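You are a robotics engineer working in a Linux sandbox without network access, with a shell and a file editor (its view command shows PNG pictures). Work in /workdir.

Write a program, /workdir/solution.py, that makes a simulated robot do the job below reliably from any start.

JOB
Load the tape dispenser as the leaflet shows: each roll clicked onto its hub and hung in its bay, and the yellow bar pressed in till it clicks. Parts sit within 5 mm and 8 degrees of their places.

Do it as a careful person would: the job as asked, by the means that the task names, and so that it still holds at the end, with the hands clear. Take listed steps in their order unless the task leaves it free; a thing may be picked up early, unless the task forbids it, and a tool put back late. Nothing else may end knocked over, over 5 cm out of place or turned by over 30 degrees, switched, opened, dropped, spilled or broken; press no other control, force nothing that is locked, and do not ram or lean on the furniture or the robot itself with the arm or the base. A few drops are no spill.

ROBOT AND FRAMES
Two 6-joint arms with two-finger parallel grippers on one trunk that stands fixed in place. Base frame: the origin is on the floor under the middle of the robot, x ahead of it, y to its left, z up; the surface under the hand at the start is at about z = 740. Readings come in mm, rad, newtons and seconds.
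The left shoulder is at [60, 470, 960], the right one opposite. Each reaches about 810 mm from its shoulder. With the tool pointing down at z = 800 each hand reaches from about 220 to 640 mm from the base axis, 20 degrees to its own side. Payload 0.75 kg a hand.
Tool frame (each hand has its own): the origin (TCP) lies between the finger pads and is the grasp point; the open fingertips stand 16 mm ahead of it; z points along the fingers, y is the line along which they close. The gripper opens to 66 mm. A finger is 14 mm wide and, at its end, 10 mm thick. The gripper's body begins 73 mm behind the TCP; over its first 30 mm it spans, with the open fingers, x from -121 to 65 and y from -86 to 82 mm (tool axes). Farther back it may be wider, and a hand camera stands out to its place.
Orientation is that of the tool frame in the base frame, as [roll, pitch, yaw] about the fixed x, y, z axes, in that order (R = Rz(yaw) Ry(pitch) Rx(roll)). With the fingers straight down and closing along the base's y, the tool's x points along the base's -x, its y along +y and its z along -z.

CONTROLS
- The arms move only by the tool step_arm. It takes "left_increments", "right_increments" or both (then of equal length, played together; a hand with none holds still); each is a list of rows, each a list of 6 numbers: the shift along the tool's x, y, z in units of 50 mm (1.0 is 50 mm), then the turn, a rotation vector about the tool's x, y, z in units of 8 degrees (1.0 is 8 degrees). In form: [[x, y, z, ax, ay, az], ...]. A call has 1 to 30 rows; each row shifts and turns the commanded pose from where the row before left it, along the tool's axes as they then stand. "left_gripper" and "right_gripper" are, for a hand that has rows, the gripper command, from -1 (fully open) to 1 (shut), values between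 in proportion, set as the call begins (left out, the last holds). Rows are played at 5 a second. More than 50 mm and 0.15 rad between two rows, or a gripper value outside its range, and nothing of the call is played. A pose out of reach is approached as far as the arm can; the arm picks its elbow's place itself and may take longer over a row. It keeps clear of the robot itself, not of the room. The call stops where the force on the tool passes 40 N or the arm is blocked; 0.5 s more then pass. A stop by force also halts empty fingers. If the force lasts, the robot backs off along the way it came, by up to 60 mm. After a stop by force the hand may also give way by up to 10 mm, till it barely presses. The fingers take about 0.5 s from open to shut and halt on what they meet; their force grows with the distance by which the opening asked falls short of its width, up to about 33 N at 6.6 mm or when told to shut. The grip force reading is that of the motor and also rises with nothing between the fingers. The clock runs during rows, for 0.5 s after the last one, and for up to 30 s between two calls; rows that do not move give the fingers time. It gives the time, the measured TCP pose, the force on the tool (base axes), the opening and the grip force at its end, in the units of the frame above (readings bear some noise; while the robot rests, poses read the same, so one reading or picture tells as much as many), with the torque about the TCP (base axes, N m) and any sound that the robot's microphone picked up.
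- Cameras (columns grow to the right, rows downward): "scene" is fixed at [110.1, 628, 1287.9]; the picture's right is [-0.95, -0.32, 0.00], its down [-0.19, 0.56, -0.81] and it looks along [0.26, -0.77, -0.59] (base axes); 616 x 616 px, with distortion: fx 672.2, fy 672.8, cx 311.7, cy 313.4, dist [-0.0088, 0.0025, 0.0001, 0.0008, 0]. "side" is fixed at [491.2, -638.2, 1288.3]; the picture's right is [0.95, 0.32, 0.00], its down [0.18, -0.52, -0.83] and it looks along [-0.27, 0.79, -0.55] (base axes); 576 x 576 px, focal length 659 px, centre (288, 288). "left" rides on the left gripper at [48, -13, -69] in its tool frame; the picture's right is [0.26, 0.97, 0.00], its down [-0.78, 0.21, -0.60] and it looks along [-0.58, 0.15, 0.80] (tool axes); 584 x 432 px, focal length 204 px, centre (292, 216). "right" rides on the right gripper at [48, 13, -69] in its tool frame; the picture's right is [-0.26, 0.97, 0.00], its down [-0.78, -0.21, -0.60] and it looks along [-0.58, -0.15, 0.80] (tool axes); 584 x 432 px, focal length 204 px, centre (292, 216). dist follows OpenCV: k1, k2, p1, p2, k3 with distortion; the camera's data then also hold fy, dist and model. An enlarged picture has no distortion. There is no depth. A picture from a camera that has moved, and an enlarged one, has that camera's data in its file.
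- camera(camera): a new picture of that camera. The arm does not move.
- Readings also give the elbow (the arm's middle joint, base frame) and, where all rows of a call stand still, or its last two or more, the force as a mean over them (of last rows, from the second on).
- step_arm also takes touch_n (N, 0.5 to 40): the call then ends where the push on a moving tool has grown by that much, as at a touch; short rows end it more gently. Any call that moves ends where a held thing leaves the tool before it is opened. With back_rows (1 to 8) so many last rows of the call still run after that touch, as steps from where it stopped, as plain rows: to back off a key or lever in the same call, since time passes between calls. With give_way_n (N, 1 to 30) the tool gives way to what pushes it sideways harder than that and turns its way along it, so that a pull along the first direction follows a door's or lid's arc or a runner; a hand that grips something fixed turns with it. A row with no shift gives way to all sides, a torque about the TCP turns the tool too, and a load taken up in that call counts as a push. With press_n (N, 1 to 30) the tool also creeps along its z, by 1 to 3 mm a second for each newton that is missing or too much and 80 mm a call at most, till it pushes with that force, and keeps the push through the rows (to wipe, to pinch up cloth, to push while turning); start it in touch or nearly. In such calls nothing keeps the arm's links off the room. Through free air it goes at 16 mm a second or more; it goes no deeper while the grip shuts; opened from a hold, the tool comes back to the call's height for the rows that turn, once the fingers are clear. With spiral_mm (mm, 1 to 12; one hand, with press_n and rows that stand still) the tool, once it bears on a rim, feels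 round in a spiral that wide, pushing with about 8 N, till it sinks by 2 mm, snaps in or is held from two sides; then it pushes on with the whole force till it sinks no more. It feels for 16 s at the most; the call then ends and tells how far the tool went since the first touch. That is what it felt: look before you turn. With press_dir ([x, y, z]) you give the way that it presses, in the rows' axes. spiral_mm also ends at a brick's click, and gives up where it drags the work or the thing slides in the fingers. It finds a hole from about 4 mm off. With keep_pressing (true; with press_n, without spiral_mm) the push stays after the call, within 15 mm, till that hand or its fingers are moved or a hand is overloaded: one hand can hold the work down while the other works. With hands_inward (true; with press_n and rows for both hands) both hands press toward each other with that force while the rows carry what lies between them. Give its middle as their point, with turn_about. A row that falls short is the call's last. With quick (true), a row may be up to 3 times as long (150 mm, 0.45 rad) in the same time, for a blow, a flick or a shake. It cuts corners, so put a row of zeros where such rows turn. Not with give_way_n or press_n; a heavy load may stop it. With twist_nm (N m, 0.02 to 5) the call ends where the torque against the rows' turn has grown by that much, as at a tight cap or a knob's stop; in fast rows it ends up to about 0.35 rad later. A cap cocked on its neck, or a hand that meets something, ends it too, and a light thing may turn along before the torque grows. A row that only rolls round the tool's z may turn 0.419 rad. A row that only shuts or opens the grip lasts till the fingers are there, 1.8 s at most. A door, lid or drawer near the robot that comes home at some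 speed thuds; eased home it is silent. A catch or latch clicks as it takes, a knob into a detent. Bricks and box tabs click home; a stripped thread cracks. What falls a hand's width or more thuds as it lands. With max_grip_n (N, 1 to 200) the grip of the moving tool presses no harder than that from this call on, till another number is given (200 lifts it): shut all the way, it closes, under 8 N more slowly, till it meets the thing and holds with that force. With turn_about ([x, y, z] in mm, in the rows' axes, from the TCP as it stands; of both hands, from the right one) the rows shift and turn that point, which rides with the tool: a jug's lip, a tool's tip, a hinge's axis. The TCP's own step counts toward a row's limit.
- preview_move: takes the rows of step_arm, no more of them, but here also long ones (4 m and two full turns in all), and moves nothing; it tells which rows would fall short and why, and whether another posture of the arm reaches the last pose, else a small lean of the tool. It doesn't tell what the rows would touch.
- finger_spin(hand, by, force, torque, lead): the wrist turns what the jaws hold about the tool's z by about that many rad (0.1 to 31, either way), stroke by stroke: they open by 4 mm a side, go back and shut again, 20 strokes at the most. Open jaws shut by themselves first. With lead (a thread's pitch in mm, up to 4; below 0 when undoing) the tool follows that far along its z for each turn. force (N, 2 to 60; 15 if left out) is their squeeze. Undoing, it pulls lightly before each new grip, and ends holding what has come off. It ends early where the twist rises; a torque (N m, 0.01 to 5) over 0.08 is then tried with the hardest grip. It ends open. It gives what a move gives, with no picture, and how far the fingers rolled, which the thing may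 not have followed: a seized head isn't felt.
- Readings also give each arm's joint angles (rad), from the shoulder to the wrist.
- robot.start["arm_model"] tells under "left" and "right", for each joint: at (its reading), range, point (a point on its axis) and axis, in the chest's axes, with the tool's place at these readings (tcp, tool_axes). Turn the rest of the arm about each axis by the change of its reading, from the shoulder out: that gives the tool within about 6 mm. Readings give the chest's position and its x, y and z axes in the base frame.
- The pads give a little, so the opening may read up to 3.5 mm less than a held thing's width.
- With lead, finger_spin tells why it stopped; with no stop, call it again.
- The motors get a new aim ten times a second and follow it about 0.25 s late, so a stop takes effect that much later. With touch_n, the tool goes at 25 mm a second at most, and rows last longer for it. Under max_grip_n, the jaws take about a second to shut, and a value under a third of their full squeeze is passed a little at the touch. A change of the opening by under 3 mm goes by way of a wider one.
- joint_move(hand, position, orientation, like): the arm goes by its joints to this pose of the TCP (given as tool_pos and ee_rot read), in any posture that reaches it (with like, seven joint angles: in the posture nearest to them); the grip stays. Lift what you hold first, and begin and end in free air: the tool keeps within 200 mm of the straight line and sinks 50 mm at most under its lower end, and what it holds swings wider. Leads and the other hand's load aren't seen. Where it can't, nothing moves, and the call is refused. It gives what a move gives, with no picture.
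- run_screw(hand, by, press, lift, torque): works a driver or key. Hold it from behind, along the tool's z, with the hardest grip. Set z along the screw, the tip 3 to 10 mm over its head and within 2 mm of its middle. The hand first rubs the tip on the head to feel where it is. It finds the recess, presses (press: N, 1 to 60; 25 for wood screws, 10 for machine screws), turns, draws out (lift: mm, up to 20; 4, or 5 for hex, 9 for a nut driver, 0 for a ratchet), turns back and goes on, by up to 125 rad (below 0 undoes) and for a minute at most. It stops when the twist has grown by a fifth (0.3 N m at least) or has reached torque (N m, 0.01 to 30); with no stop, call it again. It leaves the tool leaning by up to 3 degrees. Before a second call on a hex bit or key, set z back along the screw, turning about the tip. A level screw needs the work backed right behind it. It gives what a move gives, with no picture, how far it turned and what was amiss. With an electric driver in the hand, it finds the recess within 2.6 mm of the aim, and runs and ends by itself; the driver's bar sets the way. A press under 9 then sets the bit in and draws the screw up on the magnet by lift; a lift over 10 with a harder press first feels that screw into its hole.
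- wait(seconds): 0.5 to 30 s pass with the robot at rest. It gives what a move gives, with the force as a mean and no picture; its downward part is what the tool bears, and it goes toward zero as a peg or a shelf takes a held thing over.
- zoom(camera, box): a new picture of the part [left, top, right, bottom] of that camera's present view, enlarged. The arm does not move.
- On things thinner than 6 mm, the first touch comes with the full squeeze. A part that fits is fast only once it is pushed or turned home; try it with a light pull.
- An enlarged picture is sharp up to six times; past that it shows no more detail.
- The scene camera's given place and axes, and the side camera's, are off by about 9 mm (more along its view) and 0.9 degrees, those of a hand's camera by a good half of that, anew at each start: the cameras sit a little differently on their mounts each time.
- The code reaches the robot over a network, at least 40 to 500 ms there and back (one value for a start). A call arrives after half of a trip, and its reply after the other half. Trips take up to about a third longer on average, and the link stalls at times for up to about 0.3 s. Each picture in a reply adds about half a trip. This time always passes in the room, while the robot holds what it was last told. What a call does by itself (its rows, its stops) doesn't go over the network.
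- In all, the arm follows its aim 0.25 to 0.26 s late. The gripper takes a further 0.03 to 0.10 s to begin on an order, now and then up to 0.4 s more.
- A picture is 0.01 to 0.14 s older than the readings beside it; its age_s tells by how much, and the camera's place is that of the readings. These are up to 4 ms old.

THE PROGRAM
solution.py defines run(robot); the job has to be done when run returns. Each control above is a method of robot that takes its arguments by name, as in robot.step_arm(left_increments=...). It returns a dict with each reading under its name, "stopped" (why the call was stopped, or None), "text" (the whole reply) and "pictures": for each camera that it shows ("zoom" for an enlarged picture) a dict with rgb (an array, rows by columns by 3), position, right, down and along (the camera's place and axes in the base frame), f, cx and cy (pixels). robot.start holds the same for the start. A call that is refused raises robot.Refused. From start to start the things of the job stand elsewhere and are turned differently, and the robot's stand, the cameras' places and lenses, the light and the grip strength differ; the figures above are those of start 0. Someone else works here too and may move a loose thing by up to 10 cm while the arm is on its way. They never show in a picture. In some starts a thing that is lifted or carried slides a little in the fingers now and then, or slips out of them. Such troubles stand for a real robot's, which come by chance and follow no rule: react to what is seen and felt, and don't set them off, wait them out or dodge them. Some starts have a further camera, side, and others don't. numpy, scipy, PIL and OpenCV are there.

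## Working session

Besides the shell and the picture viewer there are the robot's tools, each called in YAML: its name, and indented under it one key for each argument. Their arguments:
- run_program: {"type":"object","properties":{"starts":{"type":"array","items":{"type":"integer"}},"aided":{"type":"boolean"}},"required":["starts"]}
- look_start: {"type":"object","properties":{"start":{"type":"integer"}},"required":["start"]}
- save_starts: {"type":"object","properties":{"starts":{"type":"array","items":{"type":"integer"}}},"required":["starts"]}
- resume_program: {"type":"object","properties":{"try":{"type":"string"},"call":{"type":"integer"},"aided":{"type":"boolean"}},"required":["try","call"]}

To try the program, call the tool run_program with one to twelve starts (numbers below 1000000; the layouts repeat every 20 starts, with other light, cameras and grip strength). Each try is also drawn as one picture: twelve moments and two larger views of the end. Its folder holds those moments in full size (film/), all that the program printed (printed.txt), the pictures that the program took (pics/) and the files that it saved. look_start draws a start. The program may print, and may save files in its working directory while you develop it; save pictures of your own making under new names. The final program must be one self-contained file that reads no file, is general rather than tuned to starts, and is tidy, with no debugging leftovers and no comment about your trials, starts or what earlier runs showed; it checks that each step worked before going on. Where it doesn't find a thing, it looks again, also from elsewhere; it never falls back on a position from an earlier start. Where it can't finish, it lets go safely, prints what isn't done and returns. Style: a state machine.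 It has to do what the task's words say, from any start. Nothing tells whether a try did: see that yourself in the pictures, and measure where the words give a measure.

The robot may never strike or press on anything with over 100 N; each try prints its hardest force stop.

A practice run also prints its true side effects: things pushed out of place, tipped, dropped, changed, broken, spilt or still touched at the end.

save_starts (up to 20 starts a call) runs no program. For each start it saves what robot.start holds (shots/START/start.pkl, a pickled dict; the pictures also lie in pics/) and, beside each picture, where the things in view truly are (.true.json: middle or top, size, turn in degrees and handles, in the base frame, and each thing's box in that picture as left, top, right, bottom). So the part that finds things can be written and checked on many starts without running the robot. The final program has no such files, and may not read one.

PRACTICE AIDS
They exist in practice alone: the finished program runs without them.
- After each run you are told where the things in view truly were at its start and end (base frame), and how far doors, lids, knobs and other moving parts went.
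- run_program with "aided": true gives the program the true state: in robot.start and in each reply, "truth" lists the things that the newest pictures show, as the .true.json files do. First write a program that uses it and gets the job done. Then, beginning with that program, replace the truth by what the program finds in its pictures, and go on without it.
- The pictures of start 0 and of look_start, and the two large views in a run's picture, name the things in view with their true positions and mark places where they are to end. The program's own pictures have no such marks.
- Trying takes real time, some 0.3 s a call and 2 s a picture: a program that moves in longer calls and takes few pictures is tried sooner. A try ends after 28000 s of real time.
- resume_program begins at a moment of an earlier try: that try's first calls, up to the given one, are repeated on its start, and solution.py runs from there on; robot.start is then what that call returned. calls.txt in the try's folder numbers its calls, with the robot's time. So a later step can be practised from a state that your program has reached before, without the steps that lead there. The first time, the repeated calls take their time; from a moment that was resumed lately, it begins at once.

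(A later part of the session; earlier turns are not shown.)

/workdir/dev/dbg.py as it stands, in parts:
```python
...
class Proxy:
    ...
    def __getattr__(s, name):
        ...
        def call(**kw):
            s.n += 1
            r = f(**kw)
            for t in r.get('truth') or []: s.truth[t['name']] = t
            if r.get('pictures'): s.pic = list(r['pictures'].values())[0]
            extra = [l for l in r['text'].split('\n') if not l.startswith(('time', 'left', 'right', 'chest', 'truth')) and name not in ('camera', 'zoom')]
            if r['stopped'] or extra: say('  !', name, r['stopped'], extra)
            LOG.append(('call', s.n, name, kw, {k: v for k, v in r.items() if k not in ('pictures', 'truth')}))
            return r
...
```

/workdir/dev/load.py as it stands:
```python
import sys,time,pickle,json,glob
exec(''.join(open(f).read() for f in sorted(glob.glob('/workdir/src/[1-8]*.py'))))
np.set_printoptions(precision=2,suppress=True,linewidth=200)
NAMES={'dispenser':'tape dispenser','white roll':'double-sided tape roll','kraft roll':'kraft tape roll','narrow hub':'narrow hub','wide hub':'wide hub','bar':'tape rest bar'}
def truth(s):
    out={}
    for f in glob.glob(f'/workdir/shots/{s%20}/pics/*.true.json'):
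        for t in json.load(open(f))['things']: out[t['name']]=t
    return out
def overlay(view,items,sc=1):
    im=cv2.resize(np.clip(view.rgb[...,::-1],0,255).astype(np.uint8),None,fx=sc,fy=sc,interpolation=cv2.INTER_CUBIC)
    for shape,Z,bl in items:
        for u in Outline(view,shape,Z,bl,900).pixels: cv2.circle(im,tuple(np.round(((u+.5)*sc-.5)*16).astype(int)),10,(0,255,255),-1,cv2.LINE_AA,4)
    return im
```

```bash
cd /workdir; cat src/70_plans.py
```

```text
# ---------------------------------------------------------------- choosing grips and poses

STAND_OFF, OVER_BAY = 70.0, 100.0
SPARE, WIDE_OPEN = 18.0, 66.0
FLIPS, AROUND = (0.0, math.pi), (-4.0, 4.0)
BAR_SEATS = [move(0, POST_Y, POST_TOP - PEG_LENGTH) @ turn(2, flip) for flip in FLIPS]


def pinch(lean, flip, inset=0.0):
    """A tool from above, closing along y and leaning about y; the origin lies on the pads, inset from the tips."""
    return turn(1, lean) @ turn(2, flip) @ DOWN @ inv(TIP) @ move(z=inset)


def shifted(pose, direction, distance):
    return move(*(np.asarray(direction) * distance)) @ pose


def optimise(merit, choices, bounds, rounds=20):
    """The highest merit(choice, *values) that differential evolution finds, as (merit, choice, values)."""
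    low, high = np.array(bounds, float).T
    size = 4 + 6 * len(bounds)

    def trial(choice, values):
        return merit(choice, *values), choice, values

    def worth(result):
        return result[0]
    crowds = [sorted((trial(choice, RANDOM.uniform(low, high)) for _ in range(6 * size)), key=worth)[-size:] for choice in choices]
    for generation in range(1, rounds + 1):
        for crowd in crowds:
            for k, (_, choice, values) in enumerate(crowd):
                a, b, leader = (crowd[i][2] for i in (*RANDOM.choice(size, 2, replace=False), -1 - RANDOM.integers(size // 4)))
                child = values + RANDOM.uniform(0.4, 0.9) * (leader - values + a - b)
                crowd[k] = max(crowd[k], trial(choice, np.clip(child, low, high)), key=worth)
            crowd.sort(key=worth)
        crowds.sort(key=lambda crowd: crowd[-1][0])
        if generation % 7 == 0:
            crowds = crowds[len(crowds) // 2:]
    return crowds[-1][-1]


class Bay:
    """A roll, its hub and the place where the two hang; side is +1 where the flange faces the dispenser's -x."""

    def __init__(self, label, hub_label, radius, width, colours, x, side):
        self.radius, self.width, self.x, self.side = radius, width, x, side
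        self.top, self.middle = FLANGE_HIGH + width, FLANGE_HIGH + width / 2
        self.roll = Thing(label + ' roll', roll_shape(radius, width, colours[0]), [move()])
        self.hub = Thing(hub_label + ' hub', hub_shape(width, colours[1:]), [move(z=STAND_TOP)])
        self.reel = Thing(label + ' reel', hub_shape(width, colours, radius), [move(z=STAND_TOP)])
        self.parts, self.clicks, self.presses = [self.hub, self.roll], 0, 0

    def seat(self, lean=0.0):
        """The hung reel in the dispenser's frame, its x axis leaning from the vertical about the axle."""
        return (move(self.x, SEAT_Y, SEAT_Z) @ turn(0, lean) @ turn(1, self.side * math.pi / 2)
                @ turn(2, math.pi * (self.side > 0)) @ move(z=-self.middle))

    def wall_grip(self, lean, flip):
        return move((BORE + self.radius) / 2, 0, self.width - 5) @ turn(2, math.pi / 2) @ pinch(lean, flip, 5)

    def thumbs(self, lean, flip):
        """The wide open fingers with their tips on the roll's upper face."""
        return move(26 - 4 * math.tanh(9 * lean), 0, self.width + 5 * abs(math.sin(lean))) @ pinch(lean, flip)

    def axle_grip(self, lean, flip):
        return move(z=self.top + 7 + 2 * abs(math.sin(lean))) @ pinch(lean, flip, 5)

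    def rim_grip(self, flip):
        return move(36, 0, self.middle - 0.5) @ turn(1, -math.pi / 2) @ turn(2, flip + math.pi / 2) @ inv(TIP)


class Planner:
    """Rates poses by how easily an arm reaches them and how much room they leave."""

    def __init__(self, world, room, arms, parked):
        self.world, self.room, self.arms, self.parked = world, room, arms, parked

    def other(self, arm):
        return self.arms[1 - self.arms.index(arm)]

    def is_parked(self, arm):
        return np.abs(arm.q - self.parked[arm]).max() < 0.15

    def checker(self, arm, opening, cargo=None, touching=()):
        """Gaps for one arm while the other is parked."""
        other = self.other(arm)
        rival = self.room.arm_balls(other, other.pose(self.parked[other]), self.parked[other], 66)
        return self.room.checker(arm, opening, rival, cargo, touching)

    def rate(self, arm, gap, pose, back=UP, depth=STAND_OFF):
        """Merit (above 0 if it can be done, 1 at best) and joint angles of a pose that is entered from its back."""
        overreach = arm.overreach(pose)
        if overreach > -1:
            return -0.5 - overreach / 100, None
        q = max(arm.solve(pose), key=lambda angles: arm.ease(angles) - 0.2 * abs(angles[3]))
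        read = pose @ inv(self.world.tool(arm, q)) @ arm.pose(q)
        ease = 1.0
        for at in (shifted(read, back, depth), read):
            if arm.overreach(at) > -1:
                return -0.5 - arm.overreach(at) / 100, None
            near = min(arm.solve(at), key=lambda angles: np.abs(angles - q).sum())
            ease = min(ease, arm.ease(near), 3 - 3 * np.abs(near - q).max())
        merit = min(ease, gap(pose, near) / 18) if ease > -0.3 else ease
        return (math.sqrt(merit) * (1 - 0.04 * abs(q[3]) - 0.02 * abs(q[5])) if merit > 0 else merit / 3), near

    def entry(self, arm, gap, pose, back=UP, depth=STAND_OFF):
        """The joint angles from which a pose is entered."""
        merit, q = self.rate(arm, gap, pose, back, depth)
        q = self.world.joints(arm, shifted(pose, back, depth), q) if merit > 0 else None
        if q is None:
            raise Setback('the %s arm cannot reach that far' % arm.side)
        return q

    def viewpoint(self, arm, target, distance):
        """Joint angles for a steep view of a point, in the part of the picture that the fingers leave free."""
        heading, gap = math.atan2(*(target - arm.shoulder)[1::-1]), self.checker(arm, arm.opening)
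        eye = move(0.16 * distance - arm.mount[0, 3], 0, -arm.mount[2, 3] - distance)

        def pose(lean):
            return move(*target) @ turn(2, heading) @ turn(1, -lean) @ turn(2, -heading) @ DOWN @ eye
        best = max(np.linspace(0, 1, 21), key=lambda lean: self.rate(arm, gap, pose(lean), UP, 0)[0] - 0.4 * lean)
        return self.entry(arm, gap, pose(best), UP, 0)
```

```bash
cd /workdir; cat src/80_job.py src/90_run.py
```

```text
# ---------------------------------------------------------------- the job

LOOKOUTS = ((10, -50), (30, 50), (90, -90), (90, 90), (-50, -150), (-50, 150), (60, -190), (60, 190), (-80, -20), (-80, 20))
MOST_STEPS, MOST_SETBACKS = 120, 16


class Job:
    """The state machine. Each state is a method that returns the name of the next state."""

    def __init__(self, robot):
        self.robot = robot
        self.arms = [Arm(side, robot.start) for side in ('left', 'right')]
        self.dispenser = Thing('dispenser', dispenser_shape(), [move()], degrees(0, 45, 90, 135), degrees(*range(0, 360, 12)))
        self.bar = Thing('bar', bar_shape(), [move()], degrees(*range(0, 180, 6)))
        self.bays = [Bay('white', 'narrow', 49, 24, (WHITE, BLUE), -36.5, 1), Bay('kraft', 'wide', 51, 36, (KRAFT, RED), 30.5, -1)]
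        self.things = [self.dispenser, self.bar] + [thing for bay in self.bays for thing in (bay.roll, bay.hub, bay.reel)]
        fingers = Thing('fingers', None, [], FLIPS)
        self.world = World(self.arms, self.things + [fingers])
        self.eyes = Eyes(robot, self.world, self.arms, self.things, fingers)
        self.room = Room(self.world, self.arms, self.things)
        self.motion = Motion(robot, self.world, self.room, self.arms)
        self.parked = {arm: arm.solve(move(340, 400 * arm.outward, 1080) @ DOWN)[0] for arm in self.arms}
        self.planner = Planner(self.world, self.room, self.arms, self.parked)
        self.state, self.steps, self.setbacks = 'begin', 0, 0
        self.unseen, self.looks = self.parts(), 0
        self.bay, self.bar_clicked, self.bar_presses, self.inspected = None, False, 0, False

    def run(self):
        while self.state:
            self.steps += 1
            if self.steps > MOST_STEPS or self.setbacks > MOST_SETBACKS:
                self.state = 'give_up'
            try:
                self.state = getattr(self, self.state)()
            except Setback as setback:
                print('Setback: %s.' % setback)
                self.state, self.setbacks = 'recover', self.setbacks + 1

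    # ------------------------------------------------------------ how things stand

    def parts(self):
        return [self.dispenser] + [thing for bay in self.bays for thing in bay.parts] + [self.bar]

    def offset(self, thing, base, seat):
        """Where a thing's middle lies from its seat on another thing, in the seat's axes, and its tilt there."""
        if thing.pose is None or thing.holder or base.pose is None:
            return np.full(3, math.inf), math.inf
        pose = inv(self.world.pose(base) @ seat) @ self.world.pose(thing)
        return carry(pose, thing.shape.middle) - thing.shape.middle, angle_between(pose[:3, 2], UP)

    def bar_height(self):
        """How far the bar, standing in its sockets, has yet to go down; infinite if it is elsewhere."""
        shift, tilt = self.offset(self.bar, self.dispenser, BAR_SEATS[0])
        return shift[2] if norm(shift[:2]) < 3.5 and tilt < 0.12 and shift[2] < PEG_LENGTH - 1 else math.inf

    def bar_is_home(self):
        return self.bar_height() < (3.0 if self.bar_clicked or self.bar_presses > 2 else -3.0)

    def roll_height(self, bay):
        """How far the roll, sitting on its hub, has yet to go down; infinite if it is elsewhere."""
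        shift, tilt = self.offset(bay.roll, bay.hub, move(z=FLANGE_HIGH))
        return shift[2] if norm(shift[:2]) < 7 and tilt < 0.25 and -4 < shift[2] < bay.width + 3 else math.inf

    def is_hung(self, bay):
        shift, tilt = self.offset(bay.reel, self.dispenser, bay.seat())
        return norm(shift) < 4.5 and tilt < 0.12

    def fitted(self):
        """The parts that sit on the dispenser."""
        return [bay.reel for bay in self.bays if self.is_hung(bay)] + ([self.bar] if self.bar_height() < math.inf else [])

    def hanging(self, arm, grips):
        """How well an arm could hang the reel with one of these grips, with which, and at what lean."""
        bay, dispenser = self.bay, self.world.pose(self.dispenser)
        gap = self.planner.checker(arm, bay.width + 13, touching=[self.dispenser, bay.reel])

        def merit(k, lean):
            return self.planner.rate(arm, gap, dispenser @ bay.seat(lean) @ grips[k], UP, OVER_BAY)[0] - 0.25 * abs(lean)
        worth, k, (lean,) = optimise(merit, range(len(grips)), [(-0.95, 0.95)], 6)
        return worth, k, lean

    def rim_hold(self):
        """The tool's pose in the frame of the held reel, that frame turned so that the fingers come along its x."""
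        grip = inv(self.world.in_hand(self.bay.reel))
        return turn(2, -math.atan2(-grip[1, 2], -grip[0, 2])) @ grip

    # ------------------------------------------------------------ small steps

    def park(self, arm):
        if not self.planner.is_parked(arm):
            self.motion.travel(arm, self.parked[arm])

    def see(self, arm, *things):
        for thing in self.eyes.look(arm, things):
            raise Setback('the %s is not where it was' % thing.name)

    def glance(self, arm, gap, thing, pose):
        """Where the hand or its load hides a thing from a pose, look at the thing from beside that pose."""
        def merit(place):
            reach = self.planner.rate(arm, gap, place, UP, 0)[0]
            return min(self.eyes.showing(arm, thing, place), 0.55, 2 * reach) - norm(place[:3, 3] - pose[:3, 3]) / 600
        if self.eyes.showing(arm, thing, pose) < 1.5 * ENOUGH_SHOWING:
            places = [move(r * math.cos(a), r * math.sin(a), 25) @ pose for r in (45, 80) for a in degrees(*range(0, 360, 30))]
            self.motion.travel(arm, self.planner.entry(arm, gap, max(places, key=merit), UP, 0))
            self.see(arm, thing)

    def approach(self, arm, gap, goal, things, stops, back=UP, depth=STAND_OFF):
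        """Come at goal() from its back, looking at the things from the stand-off and from each stop."""
        self.glance(arm, gap, things[0], shifted(goal(), back, depth))
        self.motion.travel(arm, self.planner.entry(arm, gap, goal(), back, depth))
        arm.way_out = back, self.world.tool(arm)[:3, 3] @ back
        self.see(arm, *things)
        for distance in stops:
            self.motion.glide(arm, shifted(goal(), back, distance))
            self.see(arm, *things)

    def leave(self, arm):
        """Back out to the stand-off."""
        if arm.way_out:
            (back, level), tool, arm.way_out = arm.way_out, self.world.tool(arm), None
            self.motion.glide(arm, shifted(tool, back, level - tool[:3, 3] @ back), 20.0, 8.0)

    def pick(self, arm, gap, thing, grip, width, settled, back=UP):
        """Grasp a thing; grip is the tool's pose in the thing's frame, settled the same once the fingers have shut."""
        def goal():
            return self.world.pose(thing) @ grip
        self.motion.grip(arm, width + SPARE)
        self.approach(arm, gap, goal, [thing], (26,), back)
        self.motion.settle(arm, goal(), 1.7)
        self.motion.grip(arm, 0)
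        if not width - 5 < arm.opening < width + 4:
            raise Setback('the %s is not between the fingers' % thing.name)
        self.world.put(thing, self.world.tool(arm) @ inv(settled), GRASPED, arm)
        arm.load, arm.hold = thing, arm.opening

    def release(self, arm):
        thing, arm.load = arm.load, None
        if thing.holder is arm:
            self.world.put(thing, self.world.pose(thing), GRASPED)
        self.motion.grip(arm, arm.opening + 13)

    def push(self, thing, base, opening, goal, bounds, force):
        """Press a thing down onto its base with the fingertips, at the best goal(flip, *values). True at a click."""
        planner = self.planner
        gaps = {arm: planner.checker(arm, opening, touching=[thing, base]) for arm in self.arms}

        def merit(choice, lean, *rest):
            arm, flip = choice
            return planner.rate(arm, gaps[arm], goal(flip, lean, *rest))[0] - 0.3 * abs(lean) - 0.1 * planner.is_parked(arm)
        _, (arm, flip), how = optimise(merit, list(itertools.product(self.arms, FLIPS)), [(-0.8, 0.8), *bounds], 14)
        self.park(planner.other(arm))
        self.motion.grip(arm, opening)
        clicks = self.motion.clicks
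        self.approach(arm, gaps[arm], lambda: goal(flip, *how), [thing], (20,))
        self.motion.settle(arm, shifted(goal(flip, *how), UP, 4), 2.0)
        self.motion.step(arm, shifted(goal(flip, *how), UP, -1), 3.0, free=False)
        clicked = self.motion.clicks > clicks or self.motion.press(arm, force, 15)
        self.leave(arm)
        self.world.loosen(thing, GRASPED)
        self.see(arm, base, thing)
        return clicked

    # ------------------------------------------------------------ states that look and decide

    def begin(self):
        for arm in self.arms:
            arm.calibrated = self.eyes.calibrate(arm, self.eyes.view(arm, self.robot.start['pictures'][arm.side]))
        return 'survey'

    def survey(self):
        """Look from high above, each time from another place, until every part has been seen."""
        if self.looks == len(LOOKOUTS):
            return 'give_up'
        middle = World.MIDDLE if self.dispenser.pose is None else self.world.pose(self.dispenser)
        target, self.looks = middle[:3, 3] + (*LOOKOUTS[self.looks], 0), self.looks + 1
        arm = self.arms[self.looks % 2]
        arm = arm if arm.load is None else self.planner.other(arm)
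        self.park(self.planner.other(arm))
        self.motion.travel(arm, self.planner.viewpoint(arm, target, 420))
        view = self.eyes.snap(arm)
        arm.calibrated = arm.calibrated or self.eyes.calibrate(arm, view)
        for thing in self.parts():
            riders = self.fitted() if thing is self.dispenser else []
            if thing.holder:
                continue
            seen = thing.pose is not None and self.eyes.showing(arm, thing) > 2 * ENOUGH_SHOWING and not self.eyes.look(arm, [thing])
            if seen or thing in self.unseen and self.eyes.detect(arm, view, thing, riders):
                self.unseen, arm.placed = [other for other in self.unseen if other is not thing], True
        if self.unseen or not all(each.placed for each in self.arms):
            return 'survey'
        if not self.room.stands:
            self.room.mark_out([bay.hub for bay in self.bays])
        self.looks = 0
        return 'review'

    def review(self):
        """Choose the next step from where the parts have been seen, in the leaflet's order."""
        held = next((arm.load for arm in self.arms if arm.load), None)
        self.bay = bay = next((bay for bay in self.bays if not self.is_hung(bay)), None)
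        if held is self.bar:
            return 'set_bar'
        if held:
            self.bay = bay = next(bay for bay in self.bays if held in bay.parts)
            return 'set_roll' if held is bay.roll else 'hang_reel' if self.can_hang(held.holder) else 'hand_over'
        if not self.bar_is_home():
            return 'press_bar' if self.bar_height() < math.inf else 'pick_bar'
        if bay is None:
            return 'finish'
        if bay.reel in bay.parts:
            return 'lift_reel'
        return 'press_roll' if self.roll_height(bay) < math.inf else 'pick_roll'

    def can_hang(self, arm):
        if arm.hold < 3 * AXLE:
            return False
        other = self.hanging(self.planner.other(arm), [self.bay.rim_grip(flip) for flip in FLIPS])[0]
        return self.hanging(arm, [self.rim_hold()])[0] > min(0.3, 0.4 * other, other)

    def recover(self):
        """After a setback, keep only what is firmly held, back out, and look at everything anew."""
        for arm in self.arms:
            if arm.has_lost_load():
                if arm.load.holder is arm:
                    arm.load.pose = arm.load.holder = None
                arm.load = None
        self.unseen = [thing for thing in self.parts() if thing.holder is None]
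        for arm in self.arms:
            if arm.load is None:
                self.motion.grip(arm, arm.asked or arm.opening + 13)
        for arm in self.arms:
            self.leave(arm)
        return 'survey'

    def finish(self):
        if not self.inspected:
            self.unseen, self.inspected = self.parts(), True
            return 'survey'
        for arm in self.arms:
            self.park(arm)
        print('The dispenser is loaded.')

    def give_up(self):
        """Lay down what is held, lift the hands clear and say what is left."""
        for arm in self.arms:
            for action in (self.leave, self.lay_down, self.leave, self.park):
                try:
                    action(arm)
                except Setback as setback:
                    print('Setback: %s.' % setback)
        left = [] if self.bar_is_home() else ['the bar is not pressed in']
        left += ['the %s is not hung' % bay.roll.name for bay in self.bays if not self.is_hung(bay)]
        print('Not done: %s.' % '; '.join(left or ['the last check']))

    def lay_down(self, arm):
        """Set the load on a free patch of the table and let go."""
        if arm.load is None:
            return
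        thing, gap = arm.load, self.planner.checker(arm, arm.opening + 13, touching=[arm.load])
        points = carry(self.world.in_hand(thing), hull_points(thing.shape))
        level = aligned(self.world.pose(thing), 2, UP) @ inv(self.world.in_hand(thing)) if arm.hold < 20 else DOWN

        def pose(x, y, yaw):
            turned = turn(2, yaw) @ move(*-level[:3, 3]) @ level
            return move(x, y, TABLE + 1 - carry(turned, points)[:, 2].min()) @ turned

        def merit(_, *how):
            return min(self.planner.rate(arm, gap, pose(*how))[0], self.room.leeway(thing, carry(pose(*how), points)) / 40)
        goal = pose(*optimise(merit, [arm], [(280, self.room.back - 80), (self.room.right + 60, self.room.left - 60), AROUND])[2])
        self.park(self.planner.other(arm))
        self.motion.travel(arm, self.planner.entry(arm, gap, goal))
        arm.way_out = UP, self.world.tool(arm)[2, 3]
        self.motion.glide(arm, goal)
        self.release(arm)

    # ------------------------------------------------------------ states that handle the bar

    def pick_bar(self):
        """The bar lies in a tight spot, so the hand may come askew; the bar then turns to the closing fingers."""
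        planner, bar, lying = self.planner, self.bar, self.world.pose(self.bar)
        picking = {arm: planner.checker(arm, BAR_WIDTH + SPARE, touching=[bar]) for arm in self.arms}
        setting = {arm: planner.checker(arm, BAR_WIDTH, touching=[bar, self.dispenser]) for arm in self.arms}
        seats, corners = [self.world.pose(self.dispenser) @ seat for seat in BAR_SEATS], hull_points(bar.shape)

        def grip(flip, along, lean, tilt=0.0, skew=0.0):
            return move(along, 0, 18 + 3 * abs(math.sin(lean))) @ turn(2, skew) @ turn(0, tilt) @ pinch(lean, flip, 4)

        def merit(choice, along, lean, tilt, skew):
            arm, flip = choice
            worth = planner.rate(arm, picking[arm], lying @ grip(flip, along, lean, tilt, skew))[0]
            if worth > 0:
                turned = lying @ move(along) @ turn(2, skew) @ move(-along)
                worth = min(worth, max(self.room.leeway(bar, carry(turned, corners)) / 6 + 0.3, 0.5 - 10 * abs(skew)),
                            max(planner.rate(arm, setting[arm], seat @ grip(flip, along, lean))[0] for seat in seats))
            return worth - 0.2 * abs(lean) - 0.3 * abs(tilt) - 0.4 * abs(skew) - (along / 130) ** 2
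        _, (arm, flip), how = optimise(merit, list(itertools.product(self.arms, FLIPS)),
                                       [(-44, 44), (-0.7, 0.7), (-0.4, 0.4), (-0.35, 0.35)])
        self.park(planner.other(arm))
        self.pick(arm, picking[arm], bar, grip(flip, *how), BAR_WIDTH, grip(flip, *how[:2]))
        self.bar_clicked, self.bar_presses = False, 0
        self.leave(arm)
        return 'review'

    def set_bar(self):
        bar, arm = self.bar, self.bar.holder
        self.park(self.planner.other(arm))
        self.see(arm, bar)
        gap = self.planner.checker(arm, BAR_WIDTH, touching=[self.dispenser])

        def goal(seat):
            return self.world.pose(self.dispenser) @ seat @ inv(self.world.in_hand(bar))
        best = max(BAR_SEATS, key=lambda seat: self.planner.rate(arm, gap, goal(seat))[0])
        self.approach(arm, gap, lambda: goal(best), [self.dispenser, bar], (38, 20))
        clicks = self.motion.clicks
        self.motion.lower(arm, shifted(goal(best), UP, 1), PEG_LENGTH - 1)
        self.bar_clicked = self.motion.clicks > clicks or self.motion.press(arm, 24, 8)
        if not self.bar_clicked:
            self.see(arm, self.dispenser)
        self.release(arm)
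        self.leave(arm)
        self.see(arm, self.dispenser, bar)
        return 'review'

    def press_bar(self):
        """Press on the bar's middle, and if that gives no click, over each peg."""
        along = (0, -PEG_X, PEG_X)[self.bar_presses % 3]

        def goal(flip, lean, around):
            return self.world.pose(self.bar) @ move(along, 0, BAR_HEIGHT + 2) @ turn(2, around) @ pinch(lean, flip)
        self.bar_clicked = self.push(self.bar, self.dispenser, 2.0, goal, [AROUND], 30)
        self.bar_presses += 1
        return 'review'

    # ------------------------------------------------------------ states that handle a roll

    def pick_roll(self):
        planner, bay, roll = self.planner, self.bay, self.bay.roll
        wall, lying, hub = bay.radius - BORE, self.world.pose(roll), self.world.pose(bay.hub)
        picking = {arm: planner.checker(arm, wall + SPARE, touching=[roll]) for arm in self.arms}
        setting = {arm: planner.checker(arm, wall + 13, touching=[roll, bay.hub]) for arm in self.arms}

        def merit(choice, lean, here, there):
            arm, flip = choice
            grip = bay.wall_grip(lean, flip)
            return min(planner.rate(arm, picking[arm], lying @ turn(2, here) @ grip)[0],
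                       planner.rate(arm, setting[arm], hub @ move(z=FLANGE_HIGH + 12) @ turn(2, there) @ grip)[0]) - 0.3 * abs(lean)
        _, (arm, flip), (lean, here, _) = optimise(merit, list(itertools.product(self.arms, FLIPS)), [(-0.8, 0.8), AROUND, AROUND])
        self.park(planner.other(arm))
        self.pick(arm, picking[arm], roll, turn(2, here) @ bay.wall_grip(lean, flip), wall, bay.wall_grip(lean, flip))
        self.leave(arm)
        return 'review'

    def set_roll(self):
        """Lower the roll over the hub until the inner finger is nearly on the drum, and let it slide on."""
        bay, roll, arm = self.bay, self.bay.roll, self.bay.roll.holder
        self.park(self.planner.other(arm))
        self.see(arm, roll)
        gap = self.planner.checker(arm, arm.opening + 13, touching=[bay.hub])

        def goal(around):
            grip = inv(self.world.in_hand(roll))
            lowest = carry(grip, [(-2, 0, FINGERTIP), (8.5, 0, FINGERTIP)])[:, 2].min()
            return self.world.pose(bay.hub) @ move(z=bay.top + 3 - lowest) @ turn(2, around) @ grip
        there = optimise(lambda _, around: self.planner.rate(arm, gap, goal(around))[0], [arm], [AROUND], 6)[2][0]
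        self.approach(arm, gap, lambda: goal(there), [bay.hub, roll], (38,))
        depth = bay.top - (inv(self.world.pose(bay.hub)) @ goal(there) @ self.world.in_hand(roll))[2, 3]
        bay.clicks, bay.presses = self.motion.clicks, 0
        self.motion.lower(arm, goal(there), depth)
        self.see(arm, bay.hub)
        self.release(arm)
        self.world.put(roll, self.world.pose(bay.hub) @ move(z=FLANGE_HIGH + 4), (1, 1, 5, 0.03, 0.03, 0.03))
        self.leave(arm)
        self.see(arm, bay.hub, roll)
        return 'review'

    def press_roll(self):
        """Both fingertips press on the roll, as near to the hub's axis as the opening allows."""
        bay = self.bay

        def goal(flip, lean, around):
            return aligned(self.world.pose(bay.roll), 2, UP) @ turn(2, around) @ bay.thumbs(lean, flip)
        if self.motion.clicks == bay.clicks:
            self.push(bay.roll, bay.hub, WIDE_OPEN, goal, [AROUND], 30)
        bay.presses += 1
        if self.roll_height(bay) < 2.5 and (self.motion.clicks > bay.clicks or bay.presses > 2):
            self.world.put(bay.reel, self.world.pose(bay.hub), RESTING)
            bay.parts, bay.roll.pose, bay.hub.pose = [bay.reel], None, None
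        bay.clicks = self.motion.clicks
        return 'review'

    # ------------------------------------------------------------ states that handle a reel: a roll on its hub

    def lift_reel(self):
        planner, bay, reel = self.planner, self.bay, self.bay.reel
        gaps = {arm: planner.checker(arm, 2 * AXLE + SPARE, touching=[reel]) for arm in self.arms}
        hanging = {arm: self.hanging(arm, [bay.rim_grip(flip) for flip in FLIPS])[0] for arm in self.arms}
        standing = self.world.pose(reel)

        def merit(choice, lean, around):
            arm, flip = choice
            lifting = planner.rate(arm, gaps[arm], standing @ turn(2, around) @ bay.axle_grip(lean, flip))[0] - 0.3 * abs(lean)
            return max(min(lifting, hanging[planner.other(arm)]), min(lifting, hanging[arm]) * 0.4) + 0.1 * lifting
        _, (arm, flip), (lean, around) = optimise(merit, list(itertools.product(self.arms, FLIPS[:1])), [(-0.8, 0.8), AROUND], 14)
        self.park(planner.other(arm))
        self.pick(arm, gaps[arm], reel, turn(2, around) @ bay.axle_grip(lean, flip), 2 * AXLE, bay.axle_grip(lean, flip))
        self.leave(arm)
        return 'review'

    def hand_over(self):
        """The other hand takes the reel by its rim, the only grip with which it fits into its bay."""
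        planner, bay, reel, giver = self.planner, self.bay, self.bay.reel, self.bay.reel.holder
        taker = planner.other(giver)
        self.see(giver, reel)
        worth, k, _ = self.hanging(taker, [bay.rim_grip(flip) for flip in FLIPS])
        held = inv(self.world.in_hand(reel))
        giving = planner.checker(giver, giver.opening, carry(inv(held), hull_points(reel.shape)), [reel])
        taking = planner.checker(taker, bay.width + 1 + SPARE, touching=[reel])

        def poses(flip, x, y, z, heading, rise, roll, around):
            offered = move(x, y, z) @ turn(2, heading * taker.outward) @ turn(1, -rise) @ turn(0, roll)
            return offered @ turn(2, -around) @ held, offered @ bay.rim_grip(flip), offered[2, 2]

        def merit(flip, *how):
            give, take, upright = poses(flip, *how)
            worth, q = planner.rate(giver, giving, give, -give[:3, 2], 50)
            balls = self.room.arm_balls(giver, give, giver.q if q is None else q, giver.opening)
            other = planner.rate(taker, lambda *at: taking(*at, balls), take, -take[:3, 2])[0]
            return min(worth, other) + 0.1 * (worth + other) + (0.3 * upright if giver.hold < 3 * AXLE else 0) - how[2] / 2000
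        _, flip, how = optimise(merit, [FLIPS[k]] if worth > 0 else FLIPS,
                                [(280, 500), (-250, 250), (900, 1080), (1.2, 3.0), (0, 1.0), AROUND, AROUND], 28)
        give, take, _ = poses(flip, *how)
        self.park(taker)
        self.motion.travel(giver, planner.entry(giver, giving, give, UP, 0))
        self.see(giver, reel)
        balls = self.room.arm_balls(giver, self.world.tool(giver), giver.q, giver.opening)
        self.pick(taker, lambda *at: taking(*at, balls), reel, turn(2, how[-1]) @ bay.rim_grip(flip), bay.width + 1,
                  bay.rim_grip(flip), -take[:3, 2])
        taker.way_out, giver.way_out = None, (-give[:3, 2], 50 - self.world.tool(giver)[:3, 3] @ give[:3, 2])
        self.release(giver)
        self.leave(giver)
        self.see(taker, reel)
        return 'review'

    def hang_reel(self):
        planner, bay, reel, arm = self.planner, self.bay, self.bay.reel, self.bay.reel.holder
        self.park(planner.other(arm))
        gap = planner.checker(arm, bay.width + 13, touching=[self.dispenser])
        lean, depth = self.hanging(arm, [self.rim_hold()])[2], WALL_TOP - SEAT_Z + bay.radius - 2

        def goal():
            return self.world.pose(self.dispenser) @ move(0.5 * bay.side) @ bay.seat(lean) @ self.rim_hold()
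        self.approach(arm, gap, goal, [self.dispenser, reel], (depth + 12,), UP, OVER_BAY)
        self.motion.lower(arm, goal(), depth)
        self.motion.press(arm, 6, 5)
        if self.world.tool(arm)[2, 3] < goal()[2, 3] - 4.5:
            raise Setback('the %s finds no support in its bay' % reel.name)
        self.release(arm)
        self.leave(arm)
        self.see(arm, self.dispenser, reel)
        return 'review'


def run(robot):
    Job(robot).run()
```

```bash
cd /workdir; cat tools/ed.py tools/build.py dev/refit.py; sed -i "s/if not l.startswith(('time', 'left', 'right', 'chest', 'truth'))/if not l.startswith(('time', 'left', 'right', 'chest', 'truth', 'stops so far'))/" dev/dbg.py; cat > tools/s.sh <<'E'
#!/bin/bash
# compact view of a run's log
for r in "$@"; do echo "== $r"; grep -E 'STATE|SETBACK| !|False|  fit |detect|fingers' runs/$r/log.txt | grep -v "None \['heard: snap'\]" | grep -v "None \['stops so far" | sed -E 's/ sd \[.*//; s/ +/ /g' | awk '/STATE/{printf "%s%s:%s ", (p?"":""), $1,$3; p=1; next} {if(p)print ""; p=0; print}' | cut -c1-200 | head -${N:-60}; echo; done
E
ls runs | tail -20; ls runs/018_start3
```

```text
def sub(p,a,b,n=1):
    p='/workdir/'+p; s=open(p).read(); assert s.count(a)>=1,(p,a); s=s.replace(a,b) if n==0 else s.replace(a,b,n); open(p,'w').write(s)
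def between(p,a,b,new):
    p='/workdir/'+p; s=open(p).read(); i=s.index(a); j=s.index(b,i); open(p,'w').write(s[:i]+new+s[j:])
import sys,glob,base64
# usage: build.py final | dev [extra.py] [checkpoint.pkl]
src=''.join(open(f).read() for f in sorted(glob.glob('/workdir/src/*.py')))
if sys.argv[1]=='dev':
    src+=open('/workdir/dev/dbg.py').read()
    for a in sys.argv[2:]:
        src+=open(a).read() if a.endswith('.py') else '\nRESUME = %r\n'%base64.b64encode(open(a,'rb').read())
open('/workdir/solution.py','w').write(src); compile(src,'solution.py','exec')
exec(open('/workdir/dev/load.py').read())
# refit.py run [call numbers]: repeats the tracked fits of a run with the present source
d=pickle.load(open('/workdir/shots/0/start.pkl','rb'))
class R: start=d
J=Job(R); TH={t.name:t for t in J.things}
def cases(run):
    L=pickle.load(open(f'/workdir/runs/{run}/log.pkl','rb')); calls=[e[1] for e in L if e[0]=='call' and e[2] in('camera','zoom')]
    pics=[f for f in sorted(glob.glob(f'/workdir/runs/{run}/pics/*.png')) if '/000_' not in f][-len(calls):]; at=dict(zip(calls,pics))
    for e in L:
        if e[0]=='fit':
            p=json.load(open(at[e[1]][:-3]+'json')); p['rgb']=cv2.imread(at[e[1]])[...,::-1]; yield e,p
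if __name__=='__main__':
  run=sys.argv[1]; want=[int(a) for a in sys.argv[2:]]; ims=[]
  for e,p in cases(run):
    if want and e[1] not in want: continue
    g=colour_gains(dict(rgb=cv2.imread(f'/workdir/runs/{run}/pics/000_{e[2]}.png')[...,::-1])); v=View(p,g); t=TH[e[3]]
    if len(e)>11: bl=list(zip([hand_shape(o) for o in e[8]]+[TH[n].shape for n in e[11]],e[10])); held=e[9]
    else: bl=[(hand_shape(e[8] if (k==0)==(e[2]=='left') else 11),e[10][k]) for k in (0,1)]; held=True
    t0=time.time(); f=best_fit(v,t.shape.held() if held else t.shape,e[4],e[5],bl)
    print(e[1],e[3],'e%.2f c%.2f sh%.2f'%(f.edge,f.colour,f.share),to_twist(inv(e[4])@f.pose)*[1,1,1,57,57,57],np.sqrt(np.diag(e[5]))[:3],round(time.time()-t0,1))
    ims.append(overlay(v,[(t.shape,f.pose,bl)]))
  if want: cv2.imwrite('/tmp/a.png',cv2.resize(np.hstack(ims),None,fx=.7,fy=.7,interpolation=cv2.INTER_AREA))
007_start0
008_start0
009_start0
010_start0
011_start0
012_start0
013_start0
014_start0
015_start0
016_start0
017_start1
017_start2
017_start3
017_start6
018_start1
018_start3
018_start4
018_start5
018_start6
018_start7
calls.txt
ck
film
film.png
log.pkl
log.txt
ov
pics
printed.txt
solution.py
```

```bash
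cd /workdir; grep -v "stops so far" runs/018_start3/log.txt | sed -E 's/ +/ /g' | awk '$1>=20 && $1<=70' | cut -c1-220 | head -120
```

```text
20 track l kraft roll True e0.83 c0.47 sh1.00 su4 [-0.3 0.1 -0.9 -0.2 0.1 0.1] sd [0.1 0.1 0.2 0.1 0.1 0.6]
21 track l bar True e0.80 c0.33 sh1.00 su9 [ 0.9 -0.5 -0.5 -0.2 -0.2 -0.1] sd [0.5 0.4 1.1 0.4 0.7 0.3]
21 cpu 11 
21 is dispenser None [324.1 70.7 785.1] [ -0.1 -0. -175.8] truth ([323.0, 69.0, 785.0], -178.0, 0)
21 is bar None [455.3 55.6 752.9] [ -0.1 -0. 107.2] truth ([455.0, 50.0, 753.0], -75.0, 0)
21 is white roll None [328.9 227.7 752. ] [ 0. 0. -0.] truth ([334.0, 225.0, 752.0], -90.0, 0)
21 is narrow hub None [461.5 206.4 793. ] [-0. 0. -0.] truth ([465.0, 200.0, 793.0], -90.0, 0)
21 is kraft roll None [356. -83.6 758. ] [-0.1 -0.1 -0. ] truth ([351.0, -87.0, 758.0], -89.0, 0)
21 is wide hub None [470.1 -73.4 799. ] [ 0. 0. -0.] truth ([465.0, -80.0, 799.0], -90.0, 0)
21 STATE pick_bar
21 plan 0.90 l3 [22.83, 0.1, 0.08, -0.0]
22 grip l 36.0 -> 35.8
24 travel l 2 calls [-0.76, 0.82, 1.05, -0.09, 1.25, 0.61] miss [ 0.2 -0.8 6.3 3.6 -5.7 -6. ] tool [450.2 76.7 839. ]
25 track l bar True e0.85 c0.44 sh1.00 su6 [-6. 0.5 3. 0.1 -0.9 -0.2] sd [0.2 0.3 0.3 0.7 0.2 0. ]
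26 step l [ 0.5 -2.6 -13.1] miss [ 0.6 1.3 -1.2 0.2 0. 0. ] F [-8.8 8.1 0.9] 35.8
27 step l [ -0.1 -4. -11.9] miss [-0.7 0.2 -1. 0.1 -0.1 -0.1] F [-7.8 7. 2.4] 35.8
28 step l [ 1.2 -2.8 -12.1] miss [ 0.6 -0.9 0.2 -0.1 0.1 0. ] F [-8.4 8.2 1.3] 35.8
29 track l bar True e0.86 c0.56 sh1.00 su2 [ 0.5 0.3 -0.5 0.4 -0. 0. ] sd [0.1 0.2 0.1 0.4 0.1 0. ]
30 step l [ -0.4 0.7 -13.4] miss [-1.1 0. -1.4 0.1 0.4 0.2] F [-1.7 2. 1.5] 35.8
31 step l [ 0.7 0.7 -12. ] miss [ 0.1 -1. 1. -0.1 -0. 0.1] F [ 2.4 -1.5 1.3] 35.8
32 grip l 0 -> 17.0
33 step l [ 0. 0. 17.] miss [-0.1 1.5 -6.7 0.5 0.2 -0.3] F [ 4.2 -3.5 -4. ] 17.0
34 step l [ 0.1 -1.5 23.7] miss [-1.6 0.7 -3.9 0.2 0.5 -0.2] F [ 1. -0.1 -3.9] 7.2
34 SETBACK pick_bar the bar slipped from the left hand
34 cpu 14 
34 is dispenser None [329.9 67.7 785.1] [ -0.1 -0. -176. ] truth ([323.0, 69.0, 785.0], -178.0, 0)
34 is bar left [459.5 51.6 783.6] [ 4.6 -0.2 106.9] truth ([447.0, 53.0, 759.0], -78.0, 15)
34 is white roll None [335.2 224.6 752. ] [ 0. 0. -0.] truth ([334.0, 225.0, 752.0], -90.0, 0)
34 is narrow hub None [467.6 203. 793. ] [-0. 0. -0.1] truth ([465.0, 200.0, 793.0], -90.0, 0)
34 is kraft roll None [361.3 -86.7 758. ] [-0.1 -0.1 -0. ] truth ([351.0, -87.0, 758.0], -89.0, 0)
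34 is wide hub None [475.4 -76.8 799. ] [ 0. -0. -0.] truth ([465.0, -80.0, 799.0], -90.0, 0)
34 STATE recover
35 grip l 20.2 -> 19.7
36 grip r 66.3 -> 66.3
36 cpu 0 
36 is dispenser None [329.9 67.7 785.1] [ -0.1 -0. -176. ] truth ([323.0, 69.0, 785.0], -178.0, 0)
36 is white roll None [335.2 224.6 752. ] [ 0. 0. -0.] truth ([334.0, 225.0, 752.0], -90.0, 0)
36 is narrow hub None [467.6 203. 793. ] [-0. 0. -0.1] truth ([465.0, 200.0, 793.0], -90.0, 0)
36 is kraft roll None [361.3 -86.7 758. ] [-0.1 -0.1 -0. ] truth ([351.0, -87.0, 758.0], -89.0, 0)
36 is wide hub None [475.4 -76.8 799. ] [ 0. -0. -0.] truth ([465.0, -80.0, 799.0], -90.0, 0)
36 STATE survey
38 travel l 2 calls [-0.24, -0.23, 1.76, -0.0, 1.62, -0.24] miss [ 1.1 -20.8 3.7 2.1 0.5 0.3] tool [ 336.2 398. 1085.5]
40 travel r 2 calls [1.12, 0.39, 0.95, -0.03, 1.61, 1.1] miss [ 2.4 -1.8 2.4 0.3 -1.3 -4.7] tool [ 293.9 -27.2 1085.5]
42 track r dispenser True e0.78 c0.75 sh1.00 su5 [-2.5 -5.2 0.2 -0.2 0.3 -0. ] sd [0.1 0.1 0.2 0.1 0.1 0. ]
43 track r narrow hub True e0.70 c0.93 sh0.78 su2 [-0.9 -1.2 0.7 -0.2 0.2 0. ] sd [0.3 0.4 0.5 0.2 0.2 1.4]
44 track r white roll True e0.83 c0.62 sh1.00 su1 [ 0.5 0.2 -1.2 -0. -0. 0. ] sd [0.1 0.2 0.2 0.1 0.1 0.7]
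45 track r wide hub True e0.74 c0.88 sh1.00 su1 [-0.5 -0. 0.9 0.1 0.1 0. ] sd [0.2 0.1 0.3 0.1 0.1 1.3]
46 track r kraft roll True e0.81 c0.49 sh1.00 su1 [ 0.4 -0.5 -1.1 -0. 0.1 -0. ] sd [0.1 0.1 0.2 0.1 0.1 0.8]
47 fit e0.74 c0.53 sh0.61
47 detect r bar True su2 [422.2 49.8 731. -0.3 -5.6 107.9]
47 cpu 8 
47 is dispenser None [327.6 68.7 785.1] [ -0.1 0. -176.2] truth ([323.0, 69.0, 785.0], -178.0, 0)
47 is bar None [421.5 49. 743.9] [ -4. -2.6 108. ] truth ([422.0, 48.0, 749.0], -75.0, 90)
47 is white roll None [333.6 225.4 752. ] [ 0. 0. -0.] truth ([334.0, 225.0, 752.0], -90.0, 0)
47 is narrow hub None [465.9 203.3 793.1] [-0.1 0. -0.1] truth ([465.0, 200.0, 793.0], -90.0, 0)
47 is kraft roll None [358.4 -86. 758. ] [-0.1 -0.1 -0.1] truth ([351.0, -87.0, 758.0], -89.0, 0)
47 is wide hub None [472.6 -76.6 799. ] [ 0. 0. -0.] truth ([465.0, -80.0, 799.0], -90.0, 0)
47 STATE pick_bar
47 plan 0.38 l3 [-26.3, 0.27, 0.4, -0.0]
49 travel r 2 calls [0.24, -0.23, 1.76, 0.0, 1.62, 0.24] miss [-1.5 -3.4 -3.7 3.6 1.6 5.7] tool [ 345.9 -404.4 1084.9]
50 grip l 36.0 -> 36.0
52 travel l 2 calls [-0.76, 0.97, 0.83, -0.36, 1.36, 0.59] miss [-1.7 0. 7.4 -0.7 -4.1 -0. ] tool [431.7 24.3 828.1]
53 track l bar True e0.72 c0.39 sh0.81 su22 [-3.5 0.4 0.1 3.6 0.2 -1.6] sd [0.4 0.1 0.3 0.2 0.6 0.1]
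54 step l [ 1.3 -0.5 -13.8] miss [ 0.2 0.3 -1.3 0.3 -0.1 0.2] F [-10. 9.4 1.8] 36.0
55 step l [ 1.1 -0.8 -12.5] miss [ 0.5 -0.4 -0.1 0.1 -0.3 0. ] F [-7. 5.9 1.9] 36.0
56 step l [ 0.8 -0.2 -13.7] miss [ 0.1 -0.7 -0.5 -0.1 0.1 -0.2] F [-11. 10.3 1.8] 36.0
57 track l bar True e0.67 c0.51 sh0.73 su1 [-3.1 0.6 -3.3 -2.3 2.2 0.6] sd [0.3 0.1 0.2 0.2 0.4 0.1]
58 step l [ -0.7 -0.3 -13.7] miss [-0.4 1.5 -5.5 0.2 0.4 0. ] F [ 9.7 -8.4 -2.2] 36.0
59 step l [-0.2 -1.9 -8.3] miss [0.2 1.9 6.2 0.2 0.5 0.2] F [ 5.3 -2.3 5. ] 34.9
60 step l [-0.2 -1.9 -6.2] miss [0.5 1.5 6.1 0.1 0.3 0.2] F [-6.9 9.1 10.9] 34.9
61 step l [-0.5 -1.5 -6.1] miss [ 1.4 0.5 5.8 -0.1 -0.1 0.3] F [-5.5 7.2 11.1] 34.8
62 step l [-1.4 -0.5 -5.8] miss [ 1.7 0.4 5.6 -0.2 -0.2 0.3] F [-12.2 15. 17.7] 33.8
63 step l [-1.7 -0.4 -5.6] miss [ 2. 0.6 5.5 -0.4 0. 0.2] F [-12.1 15.9 21.5] 33.6
64 step l [-2. -0.6 -5.5] miss [ 2.3 0.6 5.4 -0.3 0.2 0.2] F [-11.6 16.2 23.3] 33.7
65 step l [-2.3 -0.6 -5.4] miss [ 2.2 0.7 5.3 -0.4 -0. 0.3] F [-2.4 7. 25.6] 33.4
66 step l [-2.2 -0.7 -5.3] miss [ 1. 0.2 6.1 -0.3 0.4 0.1] F [0.5 0.8 4.4] 36.0
66 SETBACK pick_bar the left arm was stopped: stopped in row 2 (left hand): the force on the tool passed its limit at 40 N (the readings are from after the stop); the commanded pose is now the measured one
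66 cpu 9 
66 is dispenser None [328.6 66.5 785.1] [ -0.1 0. -176.2] truth ([323.0, 69.0, 785.0], -178.0, 0)
66 is bar None [422.2 44.5 739.8] [ -4.1 1.6 107.9] truth ([421.0, 48.0, 749.0], -75.0, 90)
66 is white roll None [334.5 223.1 752. ] [ 0. 0. -0.] truth ([334.0, 225.0, 752.0], -90.0, 0)
66 is narrow hub None [466.8 201.1 793.1] [-0.1 0. -0.1] truth ([465.0, 200.0, 793.0], -90.0, 0)
66 is kraft roll None [359.4 -88.3 758. ] [-0.1 -0.1 -0.1] truth ([351.0, -87.0, 758.0], -89.0, 0)
66 is wide hub None [473.6 -78.8 799. ] [ 0. 0. -0.] truth ([465.0, -80.0, 799.0], -90.0, 0)
66 STATE recover
67 grip l 36.0 -> 35.5
68 grip r 66.3 -> 66.3
69 step l [ 0. 0. 15.9] miss [ 4.6 -3.5 4.8 -0.7 -1.8 0. ] F [ 6.5 -6.1 -3.5] 35.5
70 step l [-4.6 3.5 11.1] miss [ 3.8 -2.7 2.2 -0.9 -1.3 -0.1] F [ 2.2 -2.1 -3.2] 35.5
```

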